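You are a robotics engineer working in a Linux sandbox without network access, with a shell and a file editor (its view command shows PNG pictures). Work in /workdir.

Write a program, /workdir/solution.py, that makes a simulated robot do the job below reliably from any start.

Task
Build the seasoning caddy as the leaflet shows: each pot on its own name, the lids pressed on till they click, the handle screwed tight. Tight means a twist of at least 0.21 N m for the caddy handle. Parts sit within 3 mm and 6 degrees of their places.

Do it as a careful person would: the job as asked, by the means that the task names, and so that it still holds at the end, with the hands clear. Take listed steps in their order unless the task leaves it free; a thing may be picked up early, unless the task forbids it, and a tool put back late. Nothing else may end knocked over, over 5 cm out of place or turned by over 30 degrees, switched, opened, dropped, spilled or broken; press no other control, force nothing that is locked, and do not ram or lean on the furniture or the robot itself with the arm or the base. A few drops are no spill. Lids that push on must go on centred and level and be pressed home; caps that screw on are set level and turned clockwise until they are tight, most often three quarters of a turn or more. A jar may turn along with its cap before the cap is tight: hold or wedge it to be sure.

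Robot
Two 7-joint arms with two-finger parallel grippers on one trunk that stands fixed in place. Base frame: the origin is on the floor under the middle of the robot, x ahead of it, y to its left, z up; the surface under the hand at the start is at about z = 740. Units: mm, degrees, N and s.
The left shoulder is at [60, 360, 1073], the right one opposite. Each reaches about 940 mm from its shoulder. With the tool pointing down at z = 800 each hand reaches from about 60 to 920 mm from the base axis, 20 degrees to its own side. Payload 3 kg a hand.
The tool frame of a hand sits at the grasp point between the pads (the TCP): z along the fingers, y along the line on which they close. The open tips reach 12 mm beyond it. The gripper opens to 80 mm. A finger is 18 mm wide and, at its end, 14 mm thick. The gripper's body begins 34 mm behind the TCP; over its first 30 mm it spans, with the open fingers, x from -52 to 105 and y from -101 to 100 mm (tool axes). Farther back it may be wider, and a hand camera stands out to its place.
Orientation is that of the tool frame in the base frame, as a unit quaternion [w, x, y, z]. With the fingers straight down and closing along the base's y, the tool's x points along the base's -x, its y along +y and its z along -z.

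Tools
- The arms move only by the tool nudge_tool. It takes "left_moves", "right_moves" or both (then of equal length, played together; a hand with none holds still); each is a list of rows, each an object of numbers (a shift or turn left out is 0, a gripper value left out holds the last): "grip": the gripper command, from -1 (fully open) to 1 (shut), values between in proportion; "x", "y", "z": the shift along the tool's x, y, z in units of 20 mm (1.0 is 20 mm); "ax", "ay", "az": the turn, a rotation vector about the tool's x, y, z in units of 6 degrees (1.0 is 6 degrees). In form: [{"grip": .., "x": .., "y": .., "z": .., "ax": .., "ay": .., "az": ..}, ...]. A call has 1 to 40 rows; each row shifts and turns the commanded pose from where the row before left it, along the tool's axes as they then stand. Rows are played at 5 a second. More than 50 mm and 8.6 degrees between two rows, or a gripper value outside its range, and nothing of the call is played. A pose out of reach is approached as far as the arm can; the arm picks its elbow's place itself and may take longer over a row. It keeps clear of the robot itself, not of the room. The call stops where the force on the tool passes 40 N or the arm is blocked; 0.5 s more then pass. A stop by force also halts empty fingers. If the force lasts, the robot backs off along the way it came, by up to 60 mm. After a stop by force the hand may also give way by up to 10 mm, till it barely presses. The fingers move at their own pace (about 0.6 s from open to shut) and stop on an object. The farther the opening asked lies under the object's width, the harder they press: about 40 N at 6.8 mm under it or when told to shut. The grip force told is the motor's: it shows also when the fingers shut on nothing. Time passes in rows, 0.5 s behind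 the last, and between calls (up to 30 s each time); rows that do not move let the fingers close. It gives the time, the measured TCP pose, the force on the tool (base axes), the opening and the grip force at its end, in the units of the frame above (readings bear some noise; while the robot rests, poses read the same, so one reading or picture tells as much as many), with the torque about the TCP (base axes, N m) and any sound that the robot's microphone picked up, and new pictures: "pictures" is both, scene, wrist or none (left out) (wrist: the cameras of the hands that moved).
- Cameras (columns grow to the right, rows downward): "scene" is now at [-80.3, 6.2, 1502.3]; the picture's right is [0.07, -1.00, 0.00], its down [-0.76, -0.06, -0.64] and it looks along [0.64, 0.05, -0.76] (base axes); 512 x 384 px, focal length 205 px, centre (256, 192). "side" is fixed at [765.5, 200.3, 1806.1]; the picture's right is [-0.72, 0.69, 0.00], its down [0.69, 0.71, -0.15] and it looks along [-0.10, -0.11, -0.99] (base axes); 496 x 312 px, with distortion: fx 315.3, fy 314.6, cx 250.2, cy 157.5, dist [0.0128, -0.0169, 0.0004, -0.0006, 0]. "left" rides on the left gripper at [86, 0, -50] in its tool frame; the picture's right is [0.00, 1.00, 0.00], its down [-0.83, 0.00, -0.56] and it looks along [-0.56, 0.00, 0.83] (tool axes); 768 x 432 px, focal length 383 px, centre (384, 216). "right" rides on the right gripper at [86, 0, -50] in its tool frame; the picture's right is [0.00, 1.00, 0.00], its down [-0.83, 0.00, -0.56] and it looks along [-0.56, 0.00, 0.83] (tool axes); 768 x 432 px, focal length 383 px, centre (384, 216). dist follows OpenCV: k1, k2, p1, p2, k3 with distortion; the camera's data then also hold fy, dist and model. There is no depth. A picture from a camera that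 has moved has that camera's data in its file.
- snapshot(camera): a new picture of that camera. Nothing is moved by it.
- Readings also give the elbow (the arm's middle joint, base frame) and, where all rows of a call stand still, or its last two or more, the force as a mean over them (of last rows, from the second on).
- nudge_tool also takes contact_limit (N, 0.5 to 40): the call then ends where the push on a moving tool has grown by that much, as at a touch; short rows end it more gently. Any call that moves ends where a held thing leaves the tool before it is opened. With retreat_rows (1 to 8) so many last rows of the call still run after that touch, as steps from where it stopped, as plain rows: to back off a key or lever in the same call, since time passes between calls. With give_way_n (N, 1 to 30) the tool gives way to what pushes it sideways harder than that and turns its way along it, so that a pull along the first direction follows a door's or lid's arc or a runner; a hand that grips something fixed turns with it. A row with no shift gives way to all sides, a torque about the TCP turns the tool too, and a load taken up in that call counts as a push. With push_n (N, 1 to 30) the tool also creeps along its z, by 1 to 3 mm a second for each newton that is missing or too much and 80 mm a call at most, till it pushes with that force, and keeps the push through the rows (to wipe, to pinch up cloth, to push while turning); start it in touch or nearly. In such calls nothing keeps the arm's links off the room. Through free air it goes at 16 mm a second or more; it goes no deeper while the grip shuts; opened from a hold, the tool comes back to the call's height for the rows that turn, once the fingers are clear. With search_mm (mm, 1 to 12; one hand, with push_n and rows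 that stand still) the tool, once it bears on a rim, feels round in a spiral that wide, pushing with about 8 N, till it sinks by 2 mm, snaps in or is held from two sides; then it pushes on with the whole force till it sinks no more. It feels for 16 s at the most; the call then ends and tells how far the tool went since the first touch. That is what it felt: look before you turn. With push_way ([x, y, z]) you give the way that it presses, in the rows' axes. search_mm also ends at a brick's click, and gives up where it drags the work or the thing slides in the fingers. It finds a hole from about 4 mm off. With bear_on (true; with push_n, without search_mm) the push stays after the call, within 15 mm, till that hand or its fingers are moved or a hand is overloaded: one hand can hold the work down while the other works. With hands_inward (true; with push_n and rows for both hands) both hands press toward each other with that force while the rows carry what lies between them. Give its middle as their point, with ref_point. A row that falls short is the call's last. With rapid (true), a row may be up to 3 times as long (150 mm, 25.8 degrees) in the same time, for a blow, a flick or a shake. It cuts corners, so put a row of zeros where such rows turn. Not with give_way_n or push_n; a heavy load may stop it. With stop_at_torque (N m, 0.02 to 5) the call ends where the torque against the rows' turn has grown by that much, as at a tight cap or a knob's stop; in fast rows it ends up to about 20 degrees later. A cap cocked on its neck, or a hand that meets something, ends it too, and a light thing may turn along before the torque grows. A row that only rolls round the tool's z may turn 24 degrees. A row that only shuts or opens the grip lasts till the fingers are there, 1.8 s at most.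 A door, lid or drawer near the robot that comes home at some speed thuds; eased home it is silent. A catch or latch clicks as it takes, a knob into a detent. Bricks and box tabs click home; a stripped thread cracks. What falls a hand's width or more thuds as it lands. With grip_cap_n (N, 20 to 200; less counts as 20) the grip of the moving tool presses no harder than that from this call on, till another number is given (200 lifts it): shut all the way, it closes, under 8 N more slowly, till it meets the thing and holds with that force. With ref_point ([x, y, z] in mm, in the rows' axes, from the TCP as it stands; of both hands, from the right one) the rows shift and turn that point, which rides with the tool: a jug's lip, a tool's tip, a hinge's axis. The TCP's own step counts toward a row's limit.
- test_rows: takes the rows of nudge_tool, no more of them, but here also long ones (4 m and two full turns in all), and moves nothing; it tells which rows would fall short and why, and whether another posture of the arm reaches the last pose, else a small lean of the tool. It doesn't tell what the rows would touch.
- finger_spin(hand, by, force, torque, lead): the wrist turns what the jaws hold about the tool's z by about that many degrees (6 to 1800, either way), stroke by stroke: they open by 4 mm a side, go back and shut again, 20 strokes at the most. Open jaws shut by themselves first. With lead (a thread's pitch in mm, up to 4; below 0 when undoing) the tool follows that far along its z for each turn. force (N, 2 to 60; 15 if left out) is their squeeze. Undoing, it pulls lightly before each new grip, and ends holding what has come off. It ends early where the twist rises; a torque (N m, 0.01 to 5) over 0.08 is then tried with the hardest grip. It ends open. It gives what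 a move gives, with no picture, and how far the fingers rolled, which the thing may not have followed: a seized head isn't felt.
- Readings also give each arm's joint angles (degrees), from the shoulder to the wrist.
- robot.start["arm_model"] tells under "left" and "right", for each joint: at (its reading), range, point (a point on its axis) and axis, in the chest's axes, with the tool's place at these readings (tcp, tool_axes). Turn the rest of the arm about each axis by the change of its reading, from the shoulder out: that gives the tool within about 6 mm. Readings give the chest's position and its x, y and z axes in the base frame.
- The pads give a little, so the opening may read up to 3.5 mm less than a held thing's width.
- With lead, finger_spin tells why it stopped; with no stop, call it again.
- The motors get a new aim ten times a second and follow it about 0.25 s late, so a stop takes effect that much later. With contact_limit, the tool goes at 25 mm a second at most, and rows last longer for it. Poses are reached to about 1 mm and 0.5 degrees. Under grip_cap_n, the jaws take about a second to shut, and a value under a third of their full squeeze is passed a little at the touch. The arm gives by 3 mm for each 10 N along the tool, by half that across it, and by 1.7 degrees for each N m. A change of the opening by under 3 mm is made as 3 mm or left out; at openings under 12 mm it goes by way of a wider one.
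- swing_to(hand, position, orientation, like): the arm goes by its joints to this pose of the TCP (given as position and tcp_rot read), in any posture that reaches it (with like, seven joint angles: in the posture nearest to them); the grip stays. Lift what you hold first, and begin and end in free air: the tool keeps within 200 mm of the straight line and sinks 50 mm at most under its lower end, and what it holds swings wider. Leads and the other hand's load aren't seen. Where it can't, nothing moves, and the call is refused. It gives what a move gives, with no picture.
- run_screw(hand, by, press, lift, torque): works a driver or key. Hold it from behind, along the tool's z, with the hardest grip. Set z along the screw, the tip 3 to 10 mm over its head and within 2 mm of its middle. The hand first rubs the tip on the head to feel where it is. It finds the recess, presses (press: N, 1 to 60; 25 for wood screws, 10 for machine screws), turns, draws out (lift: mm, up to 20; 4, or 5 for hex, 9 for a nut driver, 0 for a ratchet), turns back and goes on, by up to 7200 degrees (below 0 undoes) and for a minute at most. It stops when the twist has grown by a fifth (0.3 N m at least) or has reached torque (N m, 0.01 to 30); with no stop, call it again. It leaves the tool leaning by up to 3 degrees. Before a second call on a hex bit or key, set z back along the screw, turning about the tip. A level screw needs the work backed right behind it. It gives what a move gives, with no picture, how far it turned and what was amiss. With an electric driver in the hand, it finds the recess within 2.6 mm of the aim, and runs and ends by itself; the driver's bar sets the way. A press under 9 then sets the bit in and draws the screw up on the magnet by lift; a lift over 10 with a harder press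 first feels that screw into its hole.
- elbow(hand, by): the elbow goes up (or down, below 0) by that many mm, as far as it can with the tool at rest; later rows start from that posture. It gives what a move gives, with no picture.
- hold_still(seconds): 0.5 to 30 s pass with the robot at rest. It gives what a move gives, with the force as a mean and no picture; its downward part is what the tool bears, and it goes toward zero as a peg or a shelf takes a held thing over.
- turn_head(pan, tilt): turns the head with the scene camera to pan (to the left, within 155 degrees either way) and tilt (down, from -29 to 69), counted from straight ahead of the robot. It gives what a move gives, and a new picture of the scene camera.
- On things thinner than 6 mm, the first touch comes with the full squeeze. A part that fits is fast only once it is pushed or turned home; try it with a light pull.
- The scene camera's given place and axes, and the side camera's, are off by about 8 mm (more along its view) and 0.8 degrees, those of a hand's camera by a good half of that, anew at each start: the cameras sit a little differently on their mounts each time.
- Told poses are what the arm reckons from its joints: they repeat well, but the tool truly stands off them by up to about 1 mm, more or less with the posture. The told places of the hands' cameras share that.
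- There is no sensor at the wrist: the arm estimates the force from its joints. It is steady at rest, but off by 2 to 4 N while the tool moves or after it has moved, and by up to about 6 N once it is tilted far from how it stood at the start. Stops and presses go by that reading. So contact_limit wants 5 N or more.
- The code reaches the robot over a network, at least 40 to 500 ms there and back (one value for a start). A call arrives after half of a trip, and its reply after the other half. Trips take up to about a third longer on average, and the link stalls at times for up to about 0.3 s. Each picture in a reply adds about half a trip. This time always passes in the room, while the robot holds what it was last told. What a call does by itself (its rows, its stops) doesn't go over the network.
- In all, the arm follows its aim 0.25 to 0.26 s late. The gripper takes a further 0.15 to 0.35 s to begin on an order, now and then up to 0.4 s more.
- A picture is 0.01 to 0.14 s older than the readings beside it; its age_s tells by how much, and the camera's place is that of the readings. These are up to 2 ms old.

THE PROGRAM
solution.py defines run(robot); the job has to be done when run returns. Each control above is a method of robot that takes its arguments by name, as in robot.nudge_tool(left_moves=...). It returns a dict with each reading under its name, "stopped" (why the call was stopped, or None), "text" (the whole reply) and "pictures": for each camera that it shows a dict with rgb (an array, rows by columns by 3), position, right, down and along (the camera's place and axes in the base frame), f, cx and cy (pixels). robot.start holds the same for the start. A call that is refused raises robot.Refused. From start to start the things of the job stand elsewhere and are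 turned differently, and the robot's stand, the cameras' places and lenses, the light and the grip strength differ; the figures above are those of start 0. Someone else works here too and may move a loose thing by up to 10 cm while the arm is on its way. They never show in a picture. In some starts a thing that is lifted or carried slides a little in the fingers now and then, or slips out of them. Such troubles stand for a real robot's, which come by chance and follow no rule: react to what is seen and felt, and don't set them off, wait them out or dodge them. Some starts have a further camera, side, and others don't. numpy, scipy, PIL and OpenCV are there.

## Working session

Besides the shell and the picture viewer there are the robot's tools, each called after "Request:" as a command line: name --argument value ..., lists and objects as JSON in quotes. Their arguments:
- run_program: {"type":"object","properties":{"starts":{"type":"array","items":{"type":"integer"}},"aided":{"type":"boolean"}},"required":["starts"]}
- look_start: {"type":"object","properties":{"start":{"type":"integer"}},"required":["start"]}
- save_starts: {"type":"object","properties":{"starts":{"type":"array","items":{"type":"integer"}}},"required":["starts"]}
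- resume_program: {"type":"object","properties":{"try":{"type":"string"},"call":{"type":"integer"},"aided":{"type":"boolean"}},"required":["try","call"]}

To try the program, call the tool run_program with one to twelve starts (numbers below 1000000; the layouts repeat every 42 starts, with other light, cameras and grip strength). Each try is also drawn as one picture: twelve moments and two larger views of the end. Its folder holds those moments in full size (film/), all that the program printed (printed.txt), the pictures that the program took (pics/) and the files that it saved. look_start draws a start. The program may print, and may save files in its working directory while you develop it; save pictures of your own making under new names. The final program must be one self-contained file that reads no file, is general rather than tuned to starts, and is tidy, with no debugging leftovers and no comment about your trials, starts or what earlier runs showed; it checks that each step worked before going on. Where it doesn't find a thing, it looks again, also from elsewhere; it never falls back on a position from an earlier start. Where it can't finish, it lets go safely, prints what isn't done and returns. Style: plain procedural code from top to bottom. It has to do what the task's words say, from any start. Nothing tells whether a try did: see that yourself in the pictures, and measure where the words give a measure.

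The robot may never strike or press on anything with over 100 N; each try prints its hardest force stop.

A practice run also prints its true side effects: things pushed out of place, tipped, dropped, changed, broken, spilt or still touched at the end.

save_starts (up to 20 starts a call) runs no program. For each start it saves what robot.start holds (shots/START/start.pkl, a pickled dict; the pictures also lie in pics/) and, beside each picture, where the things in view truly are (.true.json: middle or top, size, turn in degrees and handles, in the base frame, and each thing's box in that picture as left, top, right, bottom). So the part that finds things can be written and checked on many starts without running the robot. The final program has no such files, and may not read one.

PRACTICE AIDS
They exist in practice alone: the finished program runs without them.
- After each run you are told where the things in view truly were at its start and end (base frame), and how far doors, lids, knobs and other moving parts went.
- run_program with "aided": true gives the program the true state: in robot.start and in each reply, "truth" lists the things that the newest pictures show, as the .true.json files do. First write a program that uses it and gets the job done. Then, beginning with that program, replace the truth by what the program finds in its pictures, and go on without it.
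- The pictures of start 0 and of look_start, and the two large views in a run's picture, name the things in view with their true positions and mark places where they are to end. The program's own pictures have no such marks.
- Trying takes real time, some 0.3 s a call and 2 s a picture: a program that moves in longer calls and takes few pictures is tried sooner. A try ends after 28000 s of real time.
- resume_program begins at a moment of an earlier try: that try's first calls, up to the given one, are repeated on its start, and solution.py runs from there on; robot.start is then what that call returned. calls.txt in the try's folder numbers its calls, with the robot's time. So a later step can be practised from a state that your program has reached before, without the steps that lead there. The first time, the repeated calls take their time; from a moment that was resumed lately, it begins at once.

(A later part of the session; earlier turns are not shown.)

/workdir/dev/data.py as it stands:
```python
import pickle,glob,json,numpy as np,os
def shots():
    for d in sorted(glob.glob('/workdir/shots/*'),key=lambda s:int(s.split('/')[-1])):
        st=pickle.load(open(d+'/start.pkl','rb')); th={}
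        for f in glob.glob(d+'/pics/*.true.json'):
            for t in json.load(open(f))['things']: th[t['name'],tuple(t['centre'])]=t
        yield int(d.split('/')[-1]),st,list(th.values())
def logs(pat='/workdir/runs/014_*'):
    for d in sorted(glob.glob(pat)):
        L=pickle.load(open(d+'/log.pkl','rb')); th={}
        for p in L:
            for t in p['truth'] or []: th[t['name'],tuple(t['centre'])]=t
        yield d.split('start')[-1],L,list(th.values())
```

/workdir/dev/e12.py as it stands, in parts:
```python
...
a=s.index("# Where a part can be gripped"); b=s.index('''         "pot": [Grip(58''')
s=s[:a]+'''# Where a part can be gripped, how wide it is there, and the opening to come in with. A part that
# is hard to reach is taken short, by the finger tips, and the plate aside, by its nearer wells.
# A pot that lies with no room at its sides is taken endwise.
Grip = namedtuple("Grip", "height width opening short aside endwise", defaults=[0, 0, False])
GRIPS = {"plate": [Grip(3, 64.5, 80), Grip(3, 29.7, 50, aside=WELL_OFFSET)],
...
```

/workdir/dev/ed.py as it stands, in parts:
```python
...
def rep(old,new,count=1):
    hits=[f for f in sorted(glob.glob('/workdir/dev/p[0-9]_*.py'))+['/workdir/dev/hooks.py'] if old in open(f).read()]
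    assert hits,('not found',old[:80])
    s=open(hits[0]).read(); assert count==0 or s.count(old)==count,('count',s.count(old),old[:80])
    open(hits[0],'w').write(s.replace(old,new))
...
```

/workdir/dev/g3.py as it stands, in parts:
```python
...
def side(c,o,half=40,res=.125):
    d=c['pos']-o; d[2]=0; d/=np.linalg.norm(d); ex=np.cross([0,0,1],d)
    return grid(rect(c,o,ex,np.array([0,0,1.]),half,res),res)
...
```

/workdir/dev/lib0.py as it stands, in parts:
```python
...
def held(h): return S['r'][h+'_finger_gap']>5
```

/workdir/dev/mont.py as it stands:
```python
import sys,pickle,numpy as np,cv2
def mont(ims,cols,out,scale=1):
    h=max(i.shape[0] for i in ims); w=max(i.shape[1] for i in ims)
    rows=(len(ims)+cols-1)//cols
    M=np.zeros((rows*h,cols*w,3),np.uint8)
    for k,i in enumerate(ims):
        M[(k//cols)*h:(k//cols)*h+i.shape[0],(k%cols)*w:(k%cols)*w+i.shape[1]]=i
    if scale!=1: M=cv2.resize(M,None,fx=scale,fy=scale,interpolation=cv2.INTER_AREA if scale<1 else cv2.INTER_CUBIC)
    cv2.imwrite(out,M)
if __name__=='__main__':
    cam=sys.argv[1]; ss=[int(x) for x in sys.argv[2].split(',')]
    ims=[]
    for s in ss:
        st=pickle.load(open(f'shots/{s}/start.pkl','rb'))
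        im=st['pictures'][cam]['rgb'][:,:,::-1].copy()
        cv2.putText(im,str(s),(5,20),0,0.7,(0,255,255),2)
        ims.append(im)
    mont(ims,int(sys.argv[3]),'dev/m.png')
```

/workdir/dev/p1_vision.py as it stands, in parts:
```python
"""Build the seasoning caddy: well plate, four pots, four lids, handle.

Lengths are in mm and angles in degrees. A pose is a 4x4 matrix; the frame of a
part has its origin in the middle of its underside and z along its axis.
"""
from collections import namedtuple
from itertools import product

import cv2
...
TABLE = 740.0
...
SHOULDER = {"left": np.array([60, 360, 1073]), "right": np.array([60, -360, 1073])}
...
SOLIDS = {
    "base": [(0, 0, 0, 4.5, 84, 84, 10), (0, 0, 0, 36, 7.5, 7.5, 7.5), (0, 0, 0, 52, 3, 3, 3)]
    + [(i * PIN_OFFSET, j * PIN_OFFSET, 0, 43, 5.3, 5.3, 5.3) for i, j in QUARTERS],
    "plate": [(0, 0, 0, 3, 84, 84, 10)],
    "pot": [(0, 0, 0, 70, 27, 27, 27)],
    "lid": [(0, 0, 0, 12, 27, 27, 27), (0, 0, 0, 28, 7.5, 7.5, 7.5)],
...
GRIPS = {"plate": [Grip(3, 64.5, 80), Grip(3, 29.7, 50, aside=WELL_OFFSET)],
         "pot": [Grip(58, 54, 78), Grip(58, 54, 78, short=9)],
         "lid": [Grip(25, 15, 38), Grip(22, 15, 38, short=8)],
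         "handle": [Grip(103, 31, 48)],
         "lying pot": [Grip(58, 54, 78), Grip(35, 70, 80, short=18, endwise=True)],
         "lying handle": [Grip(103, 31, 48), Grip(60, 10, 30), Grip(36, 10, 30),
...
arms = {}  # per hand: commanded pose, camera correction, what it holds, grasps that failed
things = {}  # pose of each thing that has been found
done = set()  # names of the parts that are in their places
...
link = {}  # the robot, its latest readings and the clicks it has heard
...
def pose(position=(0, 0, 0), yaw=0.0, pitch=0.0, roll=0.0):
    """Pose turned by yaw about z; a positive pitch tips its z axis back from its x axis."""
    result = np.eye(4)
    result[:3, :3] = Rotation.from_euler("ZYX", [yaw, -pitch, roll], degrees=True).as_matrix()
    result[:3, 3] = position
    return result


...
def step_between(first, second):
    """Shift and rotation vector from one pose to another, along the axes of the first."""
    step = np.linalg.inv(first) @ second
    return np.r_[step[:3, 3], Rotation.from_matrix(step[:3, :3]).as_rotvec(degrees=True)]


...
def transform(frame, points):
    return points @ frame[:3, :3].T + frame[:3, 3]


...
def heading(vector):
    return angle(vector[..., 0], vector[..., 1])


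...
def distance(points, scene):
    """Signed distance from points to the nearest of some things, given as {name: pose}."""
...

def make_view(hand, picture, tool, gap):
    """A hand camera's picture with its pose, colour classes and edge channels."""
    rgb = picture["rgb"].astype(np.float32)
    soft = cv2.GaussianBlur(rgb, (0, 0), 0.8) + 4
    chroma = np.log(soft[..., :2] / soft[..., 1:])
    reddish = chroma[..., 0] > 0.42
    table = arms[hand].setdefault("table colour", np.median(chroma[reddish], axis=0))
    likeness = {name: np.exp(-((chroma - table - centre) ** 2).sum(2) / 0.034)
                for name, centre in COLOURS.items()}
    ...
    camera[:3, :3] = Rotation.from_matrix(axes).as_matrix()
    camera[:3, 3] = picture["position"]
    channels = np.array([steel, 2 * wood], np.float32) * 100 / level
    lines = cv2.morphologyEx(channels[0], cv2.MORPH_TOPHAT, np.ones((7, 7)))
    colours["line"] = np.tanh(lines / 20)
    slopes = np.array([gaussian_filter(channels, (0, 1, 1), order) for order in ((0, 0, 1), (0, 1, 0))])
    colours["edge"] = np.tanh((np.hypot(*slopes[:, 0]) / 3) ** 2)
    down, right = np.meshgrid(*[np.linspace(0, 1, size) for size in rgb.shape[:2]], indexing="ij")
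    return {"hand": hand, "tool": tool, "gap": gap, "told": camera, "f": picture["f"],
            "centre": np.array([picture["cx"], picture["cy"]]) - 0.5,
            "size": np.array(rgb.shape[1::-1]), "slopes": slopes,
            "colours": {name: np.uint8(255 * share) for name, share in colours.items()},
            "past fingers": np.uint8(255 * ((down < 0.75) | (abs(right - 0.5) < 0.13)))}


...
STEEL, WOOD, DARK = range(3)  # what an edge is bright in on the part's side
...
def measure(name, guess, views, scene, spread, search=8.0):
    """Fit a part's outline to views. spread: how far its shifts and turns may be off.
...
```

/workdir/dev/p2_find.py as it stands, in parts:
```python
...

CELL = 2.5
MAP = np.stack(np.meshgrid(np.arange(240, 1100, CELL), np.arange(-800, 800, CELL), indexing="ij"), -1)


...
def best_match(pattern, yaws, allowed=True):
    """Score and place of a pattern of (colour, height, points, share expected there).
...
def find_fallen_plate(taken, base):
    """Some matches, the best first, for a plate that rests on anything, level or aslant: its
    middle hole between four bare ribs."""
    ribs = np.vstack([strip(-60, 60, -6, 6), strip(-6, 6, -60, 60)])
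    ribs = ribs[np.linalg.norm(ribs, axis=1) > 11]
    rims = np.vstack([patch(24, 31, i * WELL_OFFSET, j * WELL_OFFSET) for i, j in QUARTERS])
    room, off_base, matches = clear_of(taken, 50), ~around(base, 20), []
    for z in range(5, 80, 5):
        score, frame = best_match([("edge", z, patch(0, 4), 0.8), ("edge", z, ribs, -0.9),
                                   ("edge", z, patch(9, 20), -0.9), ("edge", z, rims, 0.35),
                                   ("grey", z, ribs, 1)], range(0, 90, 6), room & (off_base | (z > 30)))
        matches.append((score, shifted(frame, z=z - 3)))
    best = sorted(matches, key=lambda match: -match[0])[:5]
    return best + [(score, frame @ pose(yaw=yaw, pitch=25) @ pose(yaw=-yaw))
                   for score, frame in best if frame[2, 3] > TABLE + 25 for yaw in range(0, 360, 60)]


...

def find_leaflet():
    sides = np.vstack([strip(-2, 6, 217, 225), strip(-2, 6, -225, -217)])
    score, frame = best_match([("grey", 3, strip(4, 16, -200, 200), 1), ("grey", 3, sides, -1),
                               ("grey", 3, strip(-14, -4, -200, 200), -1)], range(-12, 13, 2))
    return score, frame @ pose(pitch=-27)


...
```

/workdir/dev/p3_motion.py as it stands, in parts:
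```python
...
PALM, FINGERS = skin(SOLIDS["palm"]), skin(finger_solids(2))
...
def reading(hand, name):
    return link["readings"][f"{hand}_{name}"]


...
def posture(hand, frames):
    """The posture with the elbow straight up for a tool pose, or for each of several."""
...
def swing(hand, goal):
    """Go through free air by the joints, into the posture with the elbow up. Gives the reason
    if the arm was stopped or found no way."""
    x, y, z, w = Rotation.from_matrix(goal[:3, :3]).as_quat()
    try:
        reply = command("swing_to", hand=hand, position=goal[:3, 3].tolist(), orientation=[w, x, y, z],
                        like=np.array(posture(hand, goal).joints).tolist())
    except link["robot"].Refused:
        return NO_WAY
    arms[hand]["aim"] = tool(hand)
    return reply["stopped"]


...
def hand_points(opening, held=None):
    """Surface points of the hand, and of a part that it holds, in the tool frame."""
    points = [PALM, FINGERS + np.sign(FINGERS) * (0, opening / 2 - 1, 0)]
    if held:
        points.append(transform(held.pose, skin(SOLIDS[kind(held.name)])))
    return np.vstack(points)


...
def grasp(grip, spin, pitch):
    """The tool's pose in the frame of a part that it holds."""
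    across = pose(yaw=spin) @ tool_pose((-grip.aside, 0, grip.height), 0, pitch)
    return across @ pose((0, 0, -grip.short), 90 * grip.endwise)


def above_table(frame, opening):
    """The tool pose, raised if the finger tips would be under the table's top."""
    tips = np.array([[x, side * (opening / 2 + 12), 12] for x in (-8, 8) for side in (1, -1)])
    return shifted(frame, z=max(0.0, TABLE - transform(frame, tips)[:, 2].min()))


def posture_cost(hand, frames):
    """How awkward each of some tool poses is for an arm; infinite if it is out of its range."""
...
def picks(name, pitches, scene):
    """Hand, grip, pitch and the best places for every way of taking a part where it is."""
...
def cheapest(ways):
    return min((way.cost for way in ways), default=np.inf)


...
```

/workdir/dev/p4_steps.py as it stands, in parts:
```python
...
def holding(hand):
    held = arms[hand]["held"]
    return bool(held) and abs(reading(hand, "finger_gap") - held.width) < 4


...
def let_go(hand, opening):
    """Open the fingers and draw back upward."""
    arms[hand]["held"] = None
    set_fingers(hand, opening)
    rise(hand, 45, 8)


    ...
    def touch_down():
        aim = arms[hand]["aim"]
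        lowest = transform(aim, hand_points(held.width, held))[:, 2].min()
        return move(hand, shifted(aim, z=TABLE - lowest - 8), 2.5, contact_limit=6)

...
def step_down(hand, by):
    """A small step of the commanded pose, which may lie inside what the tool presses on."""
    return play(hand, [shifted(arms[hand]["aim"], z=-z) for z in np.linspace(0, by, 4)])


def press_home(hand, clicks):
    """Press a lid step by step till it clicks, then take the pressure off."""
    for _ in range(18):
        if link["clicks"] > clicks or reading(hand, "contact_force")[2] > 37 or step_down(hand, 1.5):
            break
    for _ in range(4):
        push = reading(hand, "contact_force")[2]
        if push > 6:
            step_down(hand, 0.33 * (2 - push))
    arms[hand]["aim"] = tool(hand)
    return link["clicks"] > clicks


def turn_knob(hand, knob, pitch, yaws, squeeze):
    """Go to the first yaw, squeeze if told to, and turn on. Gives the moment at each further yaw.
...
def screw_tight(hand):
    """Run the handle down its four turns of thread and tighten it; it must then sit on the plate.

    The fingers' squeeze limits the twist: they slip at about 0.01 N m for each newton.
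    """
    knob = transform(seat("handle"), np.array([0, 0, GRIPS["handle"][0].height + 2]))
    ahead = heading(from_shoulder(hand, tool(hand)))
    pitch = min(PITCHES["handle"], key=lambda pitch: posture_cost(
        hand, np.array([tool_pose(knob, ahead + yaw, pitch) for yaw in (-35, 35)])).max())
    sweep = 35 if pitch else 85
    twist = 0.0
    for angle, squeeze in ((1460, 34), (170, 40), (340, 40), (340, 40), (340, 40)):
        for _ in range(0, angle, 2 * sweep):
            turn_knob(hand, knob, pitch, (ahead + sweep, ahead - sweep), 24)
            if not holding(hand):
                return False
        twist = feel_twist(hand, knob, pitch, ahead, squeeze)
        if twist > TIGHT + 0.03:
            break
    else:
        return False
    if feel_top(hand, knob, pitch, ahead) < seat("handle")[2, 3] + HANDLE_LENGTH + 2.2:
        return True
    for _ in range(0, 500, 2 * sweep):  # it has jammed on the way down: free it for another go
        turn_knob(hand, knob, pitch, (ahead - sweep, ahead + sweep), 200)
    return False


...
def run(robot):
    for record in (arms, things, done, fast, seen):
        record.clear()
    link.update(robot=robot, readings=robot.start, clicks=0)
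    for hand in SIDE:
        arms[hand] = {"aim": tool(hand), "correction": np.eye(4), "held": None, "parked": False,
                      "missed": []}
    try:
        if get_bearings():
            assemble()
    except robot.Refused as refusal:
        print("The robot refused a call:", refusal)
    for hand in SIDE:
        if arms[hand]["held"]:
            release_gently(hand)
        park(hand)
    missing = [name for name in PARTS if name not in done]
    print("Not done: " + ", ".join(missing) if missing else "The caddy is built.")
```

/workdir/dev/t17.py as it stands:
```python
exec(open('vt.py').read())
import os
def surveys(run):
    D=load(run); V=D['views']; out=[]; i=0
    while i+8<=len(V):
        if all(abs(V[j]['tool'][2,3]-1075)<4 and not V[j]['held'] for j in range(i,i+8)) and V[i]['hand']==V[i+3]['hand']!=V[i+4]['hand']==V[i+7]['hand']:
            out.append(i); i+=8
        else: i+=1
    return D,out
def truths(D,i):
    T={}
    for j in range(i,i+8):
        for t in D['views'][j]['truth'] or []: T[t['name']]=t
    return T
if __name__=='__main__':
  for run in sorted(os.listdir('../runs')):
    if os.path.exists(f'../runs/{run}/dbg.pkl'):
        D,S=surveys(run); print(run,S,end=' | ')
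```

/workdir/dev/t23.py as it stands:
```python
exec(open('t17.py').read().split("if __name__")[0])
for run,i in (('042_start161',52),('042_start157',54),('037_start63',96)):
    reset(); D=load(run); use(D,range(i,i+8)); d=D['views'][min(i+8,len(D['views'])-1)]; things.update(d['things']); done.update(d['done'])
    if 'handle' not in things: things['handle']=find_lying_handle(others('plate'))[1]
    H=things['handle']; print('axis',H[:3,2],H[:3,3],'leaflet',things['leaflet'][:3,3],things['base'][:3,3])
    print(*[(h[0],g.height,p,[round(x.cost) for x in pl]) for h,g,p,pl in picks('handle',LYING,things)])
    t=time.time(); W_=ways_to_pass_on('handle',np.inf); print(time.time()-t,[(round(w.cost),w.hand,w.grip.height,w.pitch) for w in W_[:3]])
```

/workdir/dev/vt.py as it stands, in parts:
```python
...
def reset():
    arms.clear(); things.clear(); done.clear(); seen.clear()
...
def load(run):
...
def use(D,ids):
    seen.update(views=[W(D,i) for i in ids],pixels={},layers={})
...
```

View /workdir/runs/043_start161/film.png

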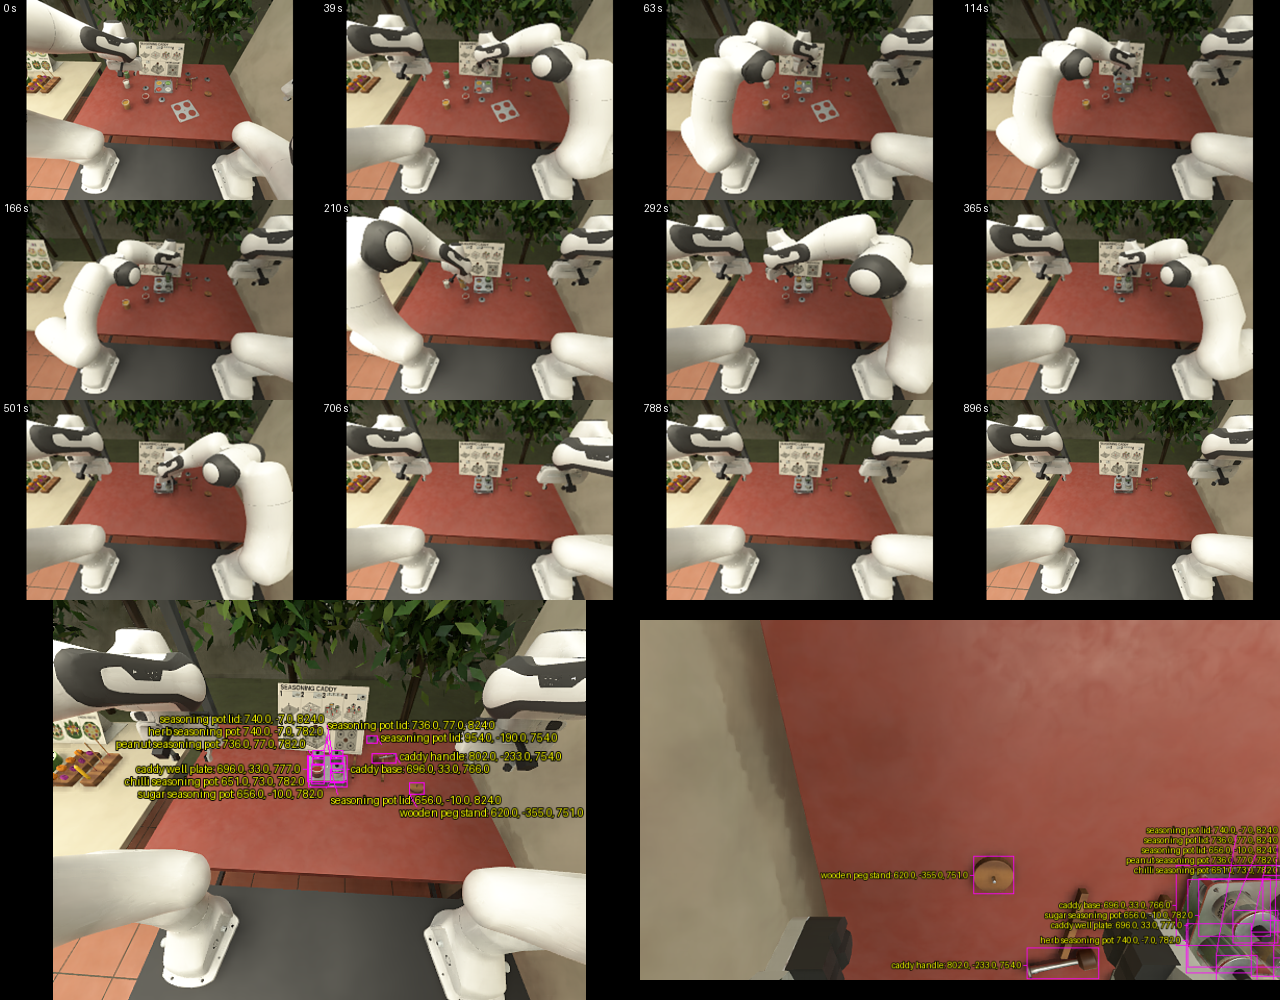

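```bash
cd /workdir; sed -n 353,396p runs/043_start161/trace.txt | cut -c1-220; cat dev/vt.py
```

```text
   513  > fit_part lid 3
   513   < tick_off lid 3 = False
   513   > pick lid 3 (93.60 right (25 15 38 0 0 False) 20 25.66 <[651.9  72.9 810. ] y-87.9 t0.0> 424.12)
   516      . r 1 0.050000000000000044 {'grip_cap_n': 200} [655.5 -10.4 907.7] F [1.2, -0.4, 0.0] M -0.13 gap 37.8 0.1  
   519        . r 1  {'hand': 'right'} [ 878.1 -206.  1000.2] F [2.2, 0.2, 0.4] M -0.09 gap 37.8 0.1  
   519     < swing right = None
   521     measure  lid 3 #48 q0.92 step [ 0.6 -0.4  0.   0.  -0.  -0. ] at [ 878.8 -206.1  753.7] tilt 0.0 truth-est [0.2 0.1 0.3] tilt 0
   521    < locate right = True
   528      . r 14  {'contact_limit': 7} [ 879.1 -206.5  774.1] F [1.6, -0.1, -1.0] M -0.05 gap 37.8 0.0  
   530      . r 9  {'contact_limit': 5} [ 879.5 -206.2  764.7] F [0.7, -2.2, 1.6] M 0.03 gap 37.8 0.1  
   532      . r 1 1.0  [ 879.5 -206.2  764.5] F [0.9, -2.3, 1.4] M 0.06 gap 0.0 23.9  
   533      . r 1 0.050000000000000044  [ 879.5 -206.3  764.6] F [0.7, -2.3, 1.5] M 0.04 gap 38.1 0.0  
   535   < pick = False
   535  < fit_part = False
   535  > survey
   537     . r 1 -1.0  [ 878.5 -206.3  808.9] F [3.5, -1.9, 1.4] M 0.01 gap 79.9 0.2  
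   542      . r 1  {'hand': 'right'} [ 404.4  -65.6 1075.2] F [2.1, -1.2, 0.5] M -0.19 gap 79.9 0.0  
   542   < swing right = None
   544      . r 1  {'hand': 'right'} [ 624.8  -85.  1075.5] F [0.9, -1.4, -1.0] M -0.15 gap 79.9 0.1  
   544   < swing right = None
   547      . r 1  {'hand': 'right'} [ 620.2 -354.  1075.1] F [0.5, -1.3, 0.7] M -0.06 gap 79.9 0.1  
   547   < swing right = None
   551      . r 1  {'hand': 'right'} [ 365.  -335.  1075.2] F [1.8, 0.0, 0.1] M 0.0 gap 79.9 0.1  
   551   < swing right = None
   553     . l 1 -1.0  [ 399.9  400.2 1075.2] F [-2.5, -0.9, 0.4] M -0.03 gap 79.9 0.1  
   557      . l 1  {'hand': 'left'} [ 404.6   64.4 1074.7] F [-1.8, 1.2, 1.2] M -0.02 gap 79.9 0.1  
   557   < swing left = None
   559      . l 1  {'hand': 'left'} [ 625.8   85.  1075.3] F [-2.3, -0.9, 0.4] M -0.16 gap 79.9 0.0  
   559   < swing left = None
   561      . l 1  {'hand': 'left'} [ 619.7  355.7 1075.3] F [0.2, -2.1, -0.1] M -0.04 gap 79.9 0.0  
   561   < swing left = None
   564      . l 1  {'hand': 'left'} [ 365.   334.7 1075.5] F [-1.7, -1.6, 0.5] M -0.06 gap 79.9 0.0  
   564   < swing left = None
   564   measure  plate #49 q0.96 step [-0.9  0.6 -0.   0.   0.  -0.1] at [696.   33.4 777.5] tilt 0.0 truth-est [-0.  -0.4 -0.5] tilt 0
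   564   < find_lid {} = (0.82 <[ 952.5 -190.   740. ] y0.0 t0.0>)
   564   measure  lid 3 #49 q0.79 step [ 1.1  0.6 -0.4  0.  -0.   0. ] at [ 953.6 -189.4  753.6] tilt 0.0 truth-est [ 0.4 -0.6  0.4] tilt 0
   564   < find_lying_handle {} = (0.97 <[ 816.4 -291.   752. ] y105.0 t87.7>)
   564   < find_standing_handle {} = (0.61 <[670. 605. 740.] y0.0 t0.0>)
   564   measure  handle #49 q0.75 step [ 2.  -6.4  0.3 -3.6  0.   0. ] at [ 803.8 -233.6  752.3] tilt 87.7 truth-est [-1.8  0.6  1.7] tilt 88
   564  < survey = None
   564  > fit_part lid 3
   564   < tick_off lid 3 = False
   564   > pass_on lid 3 ()
   564   < pass_on = False
import sys,time
sys.path.insert(0,'/workdir/dev')
import glob
for f in sorted(glob.glob('/workdir/dev/p[0-9]_*.py')): exec(compile(open(f).read(),f,'exec'))
from data import *
from mont import mont
np.set_printoptions(precision=2,suppress=True,linewidth=170)
def reset():
    arms.clear(); things.clear(); done.clear(); seen.clear()
    for h in SIDE: arms[h]={'correction':np.eye(4),'held':None,'missed':[]}
def V(p):
    h=p['cam']; r=p['read']; q=r[h+'_tcp_rot']; T=np.eye(4); T[:3,:3]=Rotation.from_quat([*q[1:],q[0]]).as_matrix(); T[:3,3]=r[h+'_position']
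    v=make_view(h,p,T,r[h+'_finger_gap']); v['rgb']=p['rgb']; return v
def truth_scene(th):
    S={};k=0
    for t in th:
        n=t['name'];c=t['centre']
        if 'base' in n: S['base']=pose((c[0],c[1],740),t['yaw'])
        elif 'well' in n: S['plate']=pose((c[0],c[1],c[2]-1),t['yaw'])
        elif 'lid' in n: k+=1; S['lid %d'%k]=pose((c[0],c[1],c[2]-14))
        elif n.endswith('pot'): S[n.split()[0]+' pot']=pose((c[0],c[1],c[2]-35))
    return S
def draw(v,items,scene={},zoom=None,text='',size=380):
    im=v['rgb'][:,:,::-1].copy(); K=4; px=[]
    for n,T,col in items:
        P,o,c=outline(n,T,v,scene); px.append((project(v,transform(T,P)),col))
    al=np.vstack([p for p,c in px])
    if len(al)==0: al=np.array([[0,0],[767,431.]])
    c=(al.min(0)+al.max(0))/2; s=size/(np.ptp(al,axis=0).max()+40)
    M=np.array([[-s,0,size/2+s*c[0]],[0,-s,size/2+s*c[1]]]); im=cv2.warpAffine(im,M,(size,size),flags=cv2.INTER_CUBIC)
    for p,col in px:
        for q in p@M[:,:2].T+M[:,2]: cv2.circle(im,tuple((q*16).astype(int)),16,col,-1,cv2.LINE_AA,4)
    cv2.putText(im,text,(3,14),0,.45,(0,255,255),1); return im
def calib(views,base):
    h=views[0]['hand']; arms[h]['correction']=np.eye(4); obs=[]
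    for v in views:
        T,q=measure('base',base,[v],{},[8,8,8,2,2,4],12); obs.append((v['told'],np.linalg.inv(v['told'])@T,q))
    def res(x):
        B=base@pose((x[6],x[7],0),x[8])
        return np.concatenate([step_between(B,t@small_step(x[:6])@o)*[1,1,1,2,2,3] for t,o,q in obs]+[x[:6]/[20,20,20,2,2,2]])
    o=least_squares(res,np.zeros(9)); arms[h]['correction']=small_step(o.x[:6])
    return o.x,base@pose((o.x[6],o.x[7],0),o.x[8]),o.fun[:-6].reshape(-1,6),[q for _,_,q in obs]
def load(run):
    D=pickle.load(open(f'/workdir/runs/{run}/dbg.pkl','rb')); return D
def W(D,i,corr=None):
    d=D['views'][i]; p=dict(d['picture']); p['rgb']=cv2.imdecode(p['rgb'],1); h=d['hand']
    arms[h]['table colour']=d['table']; arms[h]['correction']=d['corr'] if corr is None else corr
    v=make_view(h,p,d['tool'],d['gap']); v['rgb']=p['rgb']; v['id']=i; return v
def use(D,ids):
    seen.update(views=[W(D,i) for i in ids],pixels={},layers={})
    for h in SIDE: arms[h]['correction']=[d['corr'] for d in D['views'] if d['hand']==h][-1]
COL=dict(table=(60,60,120),grey=(220,220,220),green=(0,200,0),yellow=(0,220,255),red=(0,0,255),wood=(200,60,0))
def mapimg(z): return sum(layer(c,z)[...,None]*np.array(v) for c,v in COL.items()).astype(np.uint8)[::-1,::-1].copy()
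```

```bash
cd /workdir/dev; cat > t24.py <<'EOF'
exec(open('t17.py').read().split("if __name__")[0])
run,i='043_start161',57
reset(); D=load(run); use(D,range(i,i+8)); d=D['views'][i+8]; things.update(d['things']); done.update(d['done'])
print({k:v[:3,3].round() for k,v in things.items()})
name='lid 3'; frame=things[name]
for grip in GRIPS['lid']:
  for pitch in (30,37,45,53,60,68,76):
    for sg in (1,-1):
      out=[]
      for spin in heading(frame[:3,3]-SHOULDER['right'])-heading(frame[:2,0])+np.arange(-60,61,15)+(180 if sg<0 else 0):
        g=above_table(frame@grasp(grip,spin,sg*pitch),grip.opening)
        c=posture_cost('right',g[None])[0]; P=posture('right',g)
        pl=transform(g,hand_points(grip.opening))
        ds={k:distance(pl,{k:v}).min() for k,v in things.items() if k!=name}; k=min(ds,key=ds.get)
        if P.reach<735: out.append(f"{P.reach:.0f}/{c:.0f}/{k[:4]}{ds[k]:.0f}/t{pl[:len(PALM),2].min()-TABLE:.0f}/s{distance(pl[:len(PALM)],{name:frame}).min():.0f}")
      if out: print(grip.short,sg*pitch,*out)
EOF
python3 t24.py
```

```text
{'left wall': array([  0., 770.,   0.]), 'right wall': array([   0., -715.,    0.]), 'leaflet': array([840.,  72., 740.]), 'base': array([696.,  33., 740.]), 'plate': array([696.,  33., 776.]), 'herb pot': array([739.,  -7., 747.]), 'peanut pot': array([737.,  77., 747.]), 'chilli pot': array([653.,  74., 747.]), 'sugar pot': array([655., -10., 747.]), 'lid 1': array([739.,  -7., 810.]), 'lid 2': array([737.,  77., 810.]), 'lid 4': array([655., -10., 810.]), 'handle': array([ 822., -289.,  751.]), 'lid 3': array([ 953., -189.,  740.])}
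8 45 732/inf/leaf-59/t-21/s30 730/inf/leaf-46/t-21/s30 732/inf/leaf-28/t-21/s30
8 -45 732/inf/leaf-59/t32/s30 730/inf/leaf-46/t32/s30 732/inf/leaf-28/t32/s30
8 53 731/inf/leaf-59/t-36/s27 730/inf/leaf-42/t-36/s27 731/inf/leaf-26/t-36/s27
8 -53 731/inf/leaf-59/t20/s27 730/inf/leaf-42/t20/s27 731/inf/leaf-26/t20/s27
8 60 734/inf/leaf-69/t-47/s24 734/inf/leaf-60/t-47/s24 735/inf/leaf-39/t-47/s24 734/inf/leaf-23/t-47/s24 734/inf/leaf-4/t-47/s24
8 -60 734/inf/leaf-69/t10/s24 734/inf/leaf-60/t10/s24 735/inf/leaf-39/t10/s24 734/inf/leaf-23/t10/s24 734/inf/leaf-4/t10/s24
8 68 734/inf/leaf-70/t-59/s21 734/inf/leaf-4/t-59/s21
8 -68 734/inf/leaf-70/t-2/s21 734/inf/leaf-4/t-2/s21
8 76 734/inf/leaf-70/t-69/s19 734/inf/leaf-60/t-69/s19 734/inf/leaf-23/t-69/s19 734/inf/leaf-3/t-69/s19
8 -76 734/inf/leaf-70/t-13/s19 734/inf/leaf-60/t-13/s19 734/inf/leaf-23/t-13/s19 734/inf/leaf-3/t-13/s19
```

```bash
cd /workdir/dev; mkdir -p bak7; cp p?_*.py bak7/; cat ed.py; cat build.sh; cat p?_*.py | awk '{ if (length($0)>100) n++; if (length($0)>m) m=length($0) } END {print n, m}'; python3 -m pyflakes --version; python3 -m pycodestyle --version; python3 -m black --version; python3 - <<'EOF'
import ast,glob
src=''.join(open(f).read() for f in sorted(glob.glob('p[0-9]_*.py')))
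t=ast.parse(src)
print([n.name for n in t.body if isinstance(n,ast.FunctionDef) and not ast.get_docstring(n)])
import collections
names=collections.Counter(n.id for n in ast.walk(t) if isinstance(n,ast.Name) and isinstance(n.ctx,ast.Load))
top=[n.name for n in t.body if isinstance(n,ast.FunctionDef)]+[x.id for n in t.body if isinstance(n,ast.Assign) for tt in n.targets for x in ast.walk(tt) if isinstance(x,ast.Name)]
print('unused',[n for n in top if not names[n]])
for f in [n for n in t.body if isinstance(n,ast.FunctionDef)]:
    st={x.id for x in ast.walk(f) if isinstance(x,ast.Name) and isinstance(x.ctx,ast.Store)}|{a.arg for x in ast.walk(f) if isinstance(x,ast.arguments) for a in x.args}
    ld={x.id for x in ast.walk(f) if isinstance(x,ast.Name) and isinstance(x.ctx,ast.Load)}
    if st&set(top): print('shadow',f.name,st&set(top))
    if st-ld-{'_'}: print('unused local',f.name,st-ld-{'_'})
EOF
```

```text
import glob
def rep(old,new,count=1):
    hits=[f for f in sorted(glob.glob('/workdir/dev/p[0-9]_*.py'))+['/workdir/dev/hooks.py'] if old in open(f).read()]
    assert hits,('not found',old[:80])
    s=open(hits[0]).read(); assert count==0 or s.count(old)==count,('count',s.count(old),old[:80])
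    open(hits[0],'w').write(s.replace(old,new))
def fn(name,new):
    """replace a whole top-level function"""
    import re
    for f in sorted(glob.glob('/workdir/dev/p[0-9]_*.py')):
        s=open(f).read(); m=re.search(r'^def '+name+r'\(.*?(?=^\n\n\S|\Z)',s,re.S|re.M)
        if m:
            new=new.strip('\n')
            open(f,'w').write(s[:m.start()]+(new+'\n' if new else '')+(s[m.end():] if new else s[m.end():].lstrip('\n'))); return
    raise KeyError(name)
#!/bin/bash
cd /workdir; cat dev/p[0-9]_*.py > solution.py; [ "$1" = final ] || cat dev/hooks.py >> solution.py
python3 -c "import solution" && wc -l solution.py
21 108
['shifted', 'transform', 'unit', 'dot', 'angle', 'heading', 'tilt', 'lean', 'lying', 'kind', 'shape', 'finger_solids', 'camera_pose', 'project', 'square', 'shaft', 'rounded_end', 'holes', 'patch', 'strip', 'around', 'sheet', 'find_base', 'find_plate', 'find_lid', 'find_lying_handle', 'find_leaflet', 'find_standing_handle', 'command', 'reading', 'tool', 'move_exactly', 'rise', 'set_fingers', 'others', 'at_height', 'park', 'look', 'cheapest', 'ways_to_seat', 'seat', 'move_caddy', 'survey', 'holding', 'pick', 'assemble', 'run']
unused ['run']
shadow make_view {'tool'}
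shadow screw_tight {'angle'}
python3.13: No module named pyflakes
python3.13: No module named pycodestyle
python3.13: No module named black
```

```bash
cd /workdir/dev; cat > e50.py <<'EOF'
from ed import *
import re,glob
def doc(name,text):
    for f in sorted(glob.glob('/workdir/dev/p[0-9]_*.py')):
        s=open(f).read(); m=re.search(r'^def '+name+r'\(.*\):\n',s,re.M)
        if m: open(f,'w').write(s[:m.end()]+'    """'+text+'"""\n'+s[m.end():]); return
    raise KeyError(name)
rep('''"""Build the seasoning caddy: well plate, four pots, four lids, handle.

Lengths''','''"""Build the seasoning caddy: well plate, four pots, four lids, handle.

The hand cameras survey the table and are calibrated on the caddy's base. Then, in the leaflet's
order, each part is measured from close by, picked, felt into its seat, made fast and looked at.
After any mishap the table is surveyed again. A part that can't go straight to its seat is first
stood up or brought nearer.

Lengths''')
for n,t in dict(
 shifted="The pose moved along the axes of the robot's base.",
 heading="The direction of a vector as seen from above.",
 tilt="The angle between a pose's z axis and straight up.",
 lean="The angle between the fingers and straight down.",
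 kind="Which of the SOLIDS a thing is.",
 shape="The key of a part's grips and edges, which differ when it lies on its side.",
 finger_solids="Both fingers as rounded boxes in the tool frame.",
 camera_pose="The camera's given pose with the correction that was learned for it.",
 project="The pixels at which a view shows points.",
 square="Edge samples along the straight sides of a square.",
 shaft="Edge samples on both flanks of a cylinder.",
 rounded_end="Edge samples on the rounded top (end 1) or bottom (end -1) of a cylinder.",
 holes="Edge samples round a hole in each of some quarters.",
 patch="Points that fill a ring or a disc.",
 strip="Points that fill a rectangle.",
 around="Mask of the map's cells near a pose.",
 sheet="Points on the metal of the plate.",
 find_base="The four coloured discs with the grey cross between them.",
 find_plate="A grey square with four open wells, on the table or on a low rest.",
 find_lid="A grey disc with a black knob.",
 find_lying_handle="A wooden knob with a thin grey rod beside it.",
 find_leaflet="The foot of the leaflet, which leans back from there.",
 find_standing_handle="A wooden knob high over a small grey flange.",
 command="Call one of the robot's controls; keep its readings and count the clicks.",
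 tool="The measured pose of a hand.",
 move_exactly="Move, and make up for what the arm falls short by.",
 others="All things but these.",
 park="Take a hand to where it is clear of the work and of the other arm.",
 ways_to_seat="Carries that bring a part straight to its seat.",
 seat="The pose in which a part belongs.",
 move_caddy="Note a new pose of the base; the parts that are done go with it.",
 survey="Look the table over again, from other places than the last time.",
 holding="Does the fingers' gap still match the part that was taken?",
 pick="Take a part and lift it a little. False if it isn't in the fingers then.",
 assemble="Go through the leaflet's steps; none is begun before the one before it is complete.",
 ).items(): doc(n,t)
rep('def make_view(hand, picture, tool, gap):','def make_view(hand, picture, tool_frame, gap):')
rep('"tool": tool, "gap"','"tool": tool_frame, "gap"')
rep('for angle, squeeze in ((1460','for turn, squeeze in ((1460')
rep('range(0, angle, 2 * sweep)','range(0, turn, 2 * sweep)')
# move find_standing_handle next to its sibling
s=open('p2_find.py').read()
m=re.search(r'^def find_standing_handle\(.*?(?=^\n\n\S)',s,re.S|re.M); body=m.group(0)
s=s[:m.start()]+s[m.end()+2:]
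s=s.replace('def find_leaflet():',body+'\n\ndef find_leaflet():'); open('p2_find.py','w').write(s)
rep('''    except robot.Refused as refusal:
        print("The robot refused a call:", refusal)
''','''    except Exception as error:  # a refused call or a failed fit: the hands still have to let go
        print("Stopped:", repr(error))
''')
EOF
python3 e50.py; for f in p?_*.py; do awk -v f=$f 'length($0)>100 {print f":"NR": "$0}' $f; done
```

```text
p1_vision.py:240:     slopes = np.array([gaussian_filter(channels, (0, 1, 1), order) for order in ((0, 0, 1), (0, 1, 0))])
p1_vision.py:298: LID_KNOB = shaft(7.5, 15, 26, DARK) + rounded_end(7.5, 28, 1.5, 1, DARK) + rounded_end(7.5, 13, 0, -1, DARK)
p1_vision.py:338:     where = [np.broadcast_to(channels[:, None] == WOOD, pixels.shape[:2]), pixels[..., 1], pixels[..., 0]]
p2_find.py:6: MAP = np.stack(np.meshgrid(np.arange(240, 1100, CELL), np.arange(-800, 800, CELL), indexing="ij"), -1)
p2_find.py:12:         cells = np.array([[0, CELL, MAP[0, 0, 0]], [CELL, 0, MAP[0, 0, 1]], [0, 0, TABLE + z], [0, 0, 1]])
p2_find.py:17:             sums += [cv2.warpPerspective(picture & view["past fingers"], to_pixels, MAP.shape[1::-1],
p2_find.py:116:                                    ("grey", z, ribs, 1)], range(0, 90, 6), room & (off_base | (z > 30)))
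p2_find.py:120:                    for score, frame in best if frame[2, 3] > TABLE + 25 for yaw in range(0, 360, 60)]
p2_find.py:143:             ("table", 24, strip(-62, -20, 10, 22), -1), ("table", 24, strip(-62, -20, -22, -10), -1)]
p3_motion.py:129:         reply = command("swing_to", hand=hand, position=goal[:3, 3].tolist(), orientation=[w, x, y, z],
p3_motion.py:233: PITCHES = {"plate": (0, 6, 12, 18, 27, 36), "pot": (0, 10, 20, 30, 42), "lid": (0, 10, 20, 30, 37, 53),
p3_motion.py:263:             + (wound - 100).clip(0) * (600 - reach).clip(0) / 100 + np.maximum(130 - room, 0) ** 2 / 40)
p3_motion.py:274:         spins = heading(frame[:3, 3] - SHOULDER[hand]) - heading(frame[:2, 0]) + np.arange(0, 360, 15)
p3_motion.py:293:         misses = np.array([abs(step_between(miss, goal)) for miss in arms[hand]["missed"]]).reshape(-1, 6)
p3_motion.py:358:     targets = [spot @ pose(yaw=yaw) @ resting for spot in free_spots(name, 75) for yaw in (135, 225)]
p4_steps.py:117:         return np.r_[values[:6] / (20, 20, 20, 2, 2, 2), (np.array(misses) * (1, 1, 1, 2, 2, 3)).ravel()]
p4_steps.py:285:     let_go(hand, 80 if held is None else min(80, max(held.width + 16, 50 * (held.name == "handle"))))
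p4_steps.py:334:         rim, quality = measure(pot, seat(pot), [view], things, (0.6, 0.6, 0.3, 0.05, 0.05, 0.01), 1.5)
p4_steps.py:369:         if link["clicks"] > clicks or reading(hand, "contact_force")[2] > 37 or step_down(hand, 1.5):
p4_steps.py:404:     idle, loaded = (np.mean(turn_knob(hand, knob, pitch, yaws, force)[5:]) for force in (0, squeeze))
p4_steps.py:502:         now, later = (min((places[0].cost for *_, places in picks(name, pitches, scene)), default=np.inf)
```

```bash
cd /workdir/dev; cat > e51.py <<'EOF'
from ed import *
rep('''    slopes = np.array([gaussian_filter(channels, (0, 1, 1), order) for order in ((0, 0, 1), (0, 1, 0))])
''','''    slopes = np.array([gaussian_filter(channels, (0, 1, 1), order)
                       for order in ((0, 0, 1), (0, 1, 0))])
''')
rep('''LID_KNOB = shaft(7.5, 15, 26, DARK) + rounded_end(7.5, 28, 1.5, 1, DARK) + rounded_end(7.5, 13, 0, -1, DARK)
''','''LID_KNOB = (shaft(7.5, 15, 26, DARK) + rounded_end(7.5, 28, 1.5, 1, DARK)
            + rounded_end(7.5, 13, 0, -1, DARK))
''')
rep('''    where = [np.broadcast_to(channels[:, None] == WOOD, pixels.shape[:2]), pixels[..., 1], pixels[..., 0]]
''','''    planes = np.broadcast_to(channels[:, None] == WOOD, pixels.shape[:2])
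    where = [planes, pixels[..., 1], pixels[..., 0]]
''')
rep('''CELL = 2.5
MAP = np.stack(np.meshgrid(np.arange(240, 1100, CELL), np.arange(-800, 800, CELL), indexing="ij"), -1)
''','''# The table is mapped in square cells; MAP holds the x and y of each.
CELL = 2.5
MAP = np.dstack(np.mgrid[240:1100:CELL, -800:800:CELL])
''')
rep('''        cells = np.array([[0, CELL, MAP[0, 0, 0]], [CELL, 0, MAP[0, 0, 1]], [0, 0, TABLE + z], [0, 0, 1]])
''','''        x, y = MAP[0, 0]
        cells = np.array([[0, CELL, x], [CELL, 0, y], [0, 0, TABLE + z], [0, 0, 1]])
''')
rep('''            sums += [cv2.warpPerspective(picture & view["past fingers"], to_pixels, MAP.shape[1::-1],
                                         flags=cv2.INTER_LINEAR | cv2.WARP_INVERSE_MAP)
                     for picture in (view["colours"][colour], 255)]
''','''            sums += [cv2.warpPerspective(share & view["past fingers"], to_pixels, MAP.shape[1::-1],
                                         flags=cv2.INTER_LINEAR | cv2.WARP_INVERSE_MAP)
                     for share in (view["colours"][colour], 255)]
''')
rep('''        score, frame = best_match([("edge", z, patch(0, 4), 0.8), ("edge", z, ribs, -0.9),
                                   ("edge", z, patch(9, 20), -0.9), ("edge", z, rims, 0.35),
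                                   ("grey", z, ribs, 1)], range(0, 90, 6), room & (off_base | (z > 30)))
''','''        pattern = [("edge", z, patch(0, 4), 0.8), ("edge", z, ribs, -0.9),
                   ("edge", z, patch(9, 20), -0.9), ("edge", z, rims, 0.35), ("grey", z, ribs, 1)]
        score, frame = best_match(pattern, range(0, 90, 6), room & (off_base | (z > 30)))
''')
rep('''                   for score, frame in best if frame[2, 3] > TABLE + 25 for yaw in range(0, 360, 60)]
''','''                   for score, frame in best if frame[2, 3] > TABLE + 25
                   for yaw in range(0, 360, 60)]
''')
rep('''            ("table", 24, strip(-62, -20, 10, 22), -1), ("table", 24, strip(-62, -20, -22, -10), -1)]
''','''            ("table", 24, strip(-62, -20, 10, 22), -1),
            ("table", 24, strip(-62, -20, -22, -10), -1)]
''')
rep('''        reply = command("swing_to", hand=hand, position=goal[:3, 3].tolist(), orientation=[w, x, y, z],
                        like=np.array(posture(hand, goal).joints).tolist())
''','''        reply = command("swing_to", hand=hand, position=goal[:3, 3].tolist(),
                        orientation=[w, x, y, z], like=np.array(posture(hand, goal).joints).tolist())
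''')
rep('''    x, y, z, w = Rotation.from_matrix(goal[:3, :3]).as_quat()
    try:
        reply = command("swing_to", hand=hand, position=goal[:3, 3].tolist(),
                        orientation=[w, x, y, z], like=np.array(posture(hand, goal).joints).tolist())
''','''    x, y, z, w = Rotation.from_matrix(goal[:3, :3]).as_quat()
    joints = np.array(posture(hand, goal).joints)
    try:
        reply = command("swing_to", hand=hand, position=goal[:3, 3].tolist(),
                        orientation=[w, x, y, z], like=joints.tolist())
''')
rep('''PITCHES = {"plate": (0, 6, 12, 18, 27, 36), "pot": (0, 10, 20, 30, 42), "lid": (0, 10, 20, 30, 37, 53),
           "handle": (0, 6, 12)}''','''PITCHES = {"plate": (0, 6, 12, 18, 27, 36), "pot": (0, 10, 20, 30, 42),
           "lid": (0, 10, 20, 30, 37, 53), "handle": (0, 6, 12)}''')
rep('''            + (wound - 100).clip(0) * (600 - reach).clip(0) / 100 + np.maximum(130 - room, 0) ** 2 / 40)
''','''            + (wound - 100).clip(0) * (600 - reach).clip(0) / 100
            + np.maximum(130 - room, 0) ** 2 / 40)
''')
rep('''        spins = heading(frame[:3, 3] - SHOULDER[hand]) - heading(frame[:2, 0]) + np.arange(0, 360, 15)
''','''        outward = heading(frame[:3, 3] - SHOULDER[hand]) - heading(frame[:2, 0])
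        spins = outward + np.arange(0, 360, 15)
''')
rep('''        misses = np.array([abs(step_between(miss, goal)) for miss in arms[hand]["missed"]]).reshape(-1, 6)
''','''        misses = np.abs([step_between(miss, goal) for miss in arms[hand]["missed"]]).reshape(-1, 6)
''')
rep('''    targets = [spot @ pose(yaw=yaw) @ resting for spot in free_spots(name, 75) for yaw in (135, 225)]
''','''    targets = [spot @ pose(yaw=yaw) @ resting
               for spot in free_spots(name, 75) for yaw in (135, 225)]
''')
rep('''        return np.r_[values[:6] / (20, 20, 20, 2, 2, 2), (np.array(misses) * (1, 1, 1, 2, 2, 3)).ravel()]
''','''        weighted = np.array(misses) * (1, 1, 1, 2, 2, 3)
        return np.r_[values[:6] / (20, 20, 20, 2, 2, 2), weighted.ravel()]
''')
rep('''    held = arms[hand]["held"]
    if holding(hand):
        if touch_down()''','''    held = arms[hand]["held"]
    if holding(hand):
        if touch_down()''')
rep('''    let_go(hand, 80 if held is None else min(80, max(held.width + 16, 50 * (held.name == "handle"))))
''','''    let_go(hand, min(80, max(held.width + 16, 50 if held.name == "handle" else 0)))
''')
rep('''        rim, quality = measure(pot, seat(pot), [view], things, (0.6, 0.6, 0.3, 0.05, 0.05, 0.01), 1.5)
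''','''        play_in_well = (0.6, 0.6, 0.3, 0.05, 0.05, 0.01)
        rim, quality = measure(pot, seat(pot), [view], things, play_in_well, 1.5)
''')
rep('''        if link["clicks"] > clicks or reading(hand, "contact_force")[2] > 37 or step_down(hand, 1.5):
            break
''','''        push = reading(hand, "contact_force")[2]
        if link["clicks"] > clicks or push > 37 or step_down(hand, 1.5):
            break
''')
rep('''    idle, loaded = (np.mean(turn_knob(hand, knob, pitch, yaws, force)[5:]) for force in (0, squeeze))
    return loaded - idle
''','''    idle = np.mean(turn_knob(hand, knob, pitch, yaws, 0)[5:])
    return np.mean(turn_knob(hand, knob, pitch, yaws, squeeze)[5:]) - idle
''')
rep('''        now, later = (min((places[0].cost for *_, places in picks(name, pitches, scene)), default=np.inf)
                      for scene in (things, {**things, **full}))
''','''        now, later = (cheapest(places[0] for *_, places in picks(name, pitches, scene))
                      for scene in (things, {**things, **full}))
''')
EOF
python3 e51.py; for f in p?_*.py; do awk -v f=$f 'length($0)>100 {print f":"NR": "$0}' $f; done; grep -n "release_gently" p4_steps.py; python3 - <<'EOF'
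import numpy as np
CELL=2.5
A=np.stack(np.meshgrid(np.arange(240, 1100, CELL), np.arange(-800, 800, CELL), indexing="ij"), -1)
B=np.dstack(np.mgrid[240:1100:CELL, -800:800:CELL]); print(A.shape,B.shape,abs(A-B).max())
EOF
```

```text
271:def release_gently(hand):
296:            release_gently(hand)
299:    release_gently(hand)
579:            release_gently(hand)
(344, 640, 2) (344, 640, 2) 0.0
```

```bash
cd /workdir; dev/build.sh final; grep -n -i "truth\|debug\|trial\|start \|open(" solution.py; cd dev; python3 t23.py
```

```text
1568 solution.py
326:    start = transform(frame, points + 1.5 * outward)
375:    def placed(trial):
376:        return guess @ pivot @ small_step(trial) @ np.linalg.inv(pivot)
378:    def misses(trial):
379:        frame = placed(trial)
383:    def residuals(trial):
384:        softened = np.arcsinh(misses(trial) * 8 / window)
385:        return np.r_[weight * softened * np.sqrt(40 / len(weight)), trial / spread]
682:    """Tool poses from start to goal, about stride mm and turn degrees apart. The line bends
790:    start = arm["aim"]
805:    start = arms[hand]["aim"]
1251:    """Feel the way down from start mm over a pose to spare mm under it; gives the height left."""
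1340:            trial = shifted(goal, *(pose(yaw=bearing)[:2, 0] * radius * spacing))
1341:            left = lower(hand, trial, start, 0.5 if name == "handle" else 3)
axis [-0.32  0.95  0.04] [ 821.71 -289.2   750.25] leaflet [840.   72.5 740. ] [695.12  32.54 740.  ]
('r', 103, -90, [47]) ('r', 103, 102, [22, 41]) ('r', 103, -114, [33, 47]) ('r', 103, 90, [48]) ('r', 103, -102, [21, 32]) ('r', 60, 66, [86, 99]) ('r', 60, -90, [60, 85]) ('r', 60, 102, [77, 102]) ('r', 60, 78, [66, 90]) ('r', 60, -114, [96, 108]) ('r', 60, -78, [66, 90]) ('r', 60, 90, [61, 86]) ('r', 60, -102, [73, 86]) ('r', 36, 66, [23, 44]) ('r', 36, -90, [6, 28]) ('r', 36, 102, [24, 46]) ('r', 36, 78, [10, 34]) ('r', 36, -114, [47, 52]) ('r', 36, -78, [10, 34]) ('r', 36, 90, [7, 29]) ('r', 36, -102, [20, 30]) ('r', 102, 90, [22, 35])
4.2167463302612305 [(23, 'right', 36, -90), (24, 'right', 36, 90), (24, 'right', 36, -90)]
axis [-0.31  0.95  0.05] [ 837.21 -295.96  749.52] leaflet [860.  -47.5 740. ] [660.38 -77.55 740.  ]
('r', 102, 90, [26, 34])
1.299504280090332 [(54, 'right', 102, 90), (54, 'right', 102, 90), (58, 'right', 102, 90)]
axis [-0.34  0.94  0.01] [ 817.76 -107.08  754.  ] leaflet [852.5 132.5 740. ] [667.43 122.29 740.  ]
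('r', 103, 102, [36]) ('r', 103, 78, [37]) ('r', 103, -114, [63]) ('r', 103, 90, [28]) ('r', 60, 66, [58]) ('r', 60, 78, [47])
1.6494243144989014 [(45, 'right', 103, 90), (47, 'right', 103, 90), (48, 'right', 103, 90)]
```

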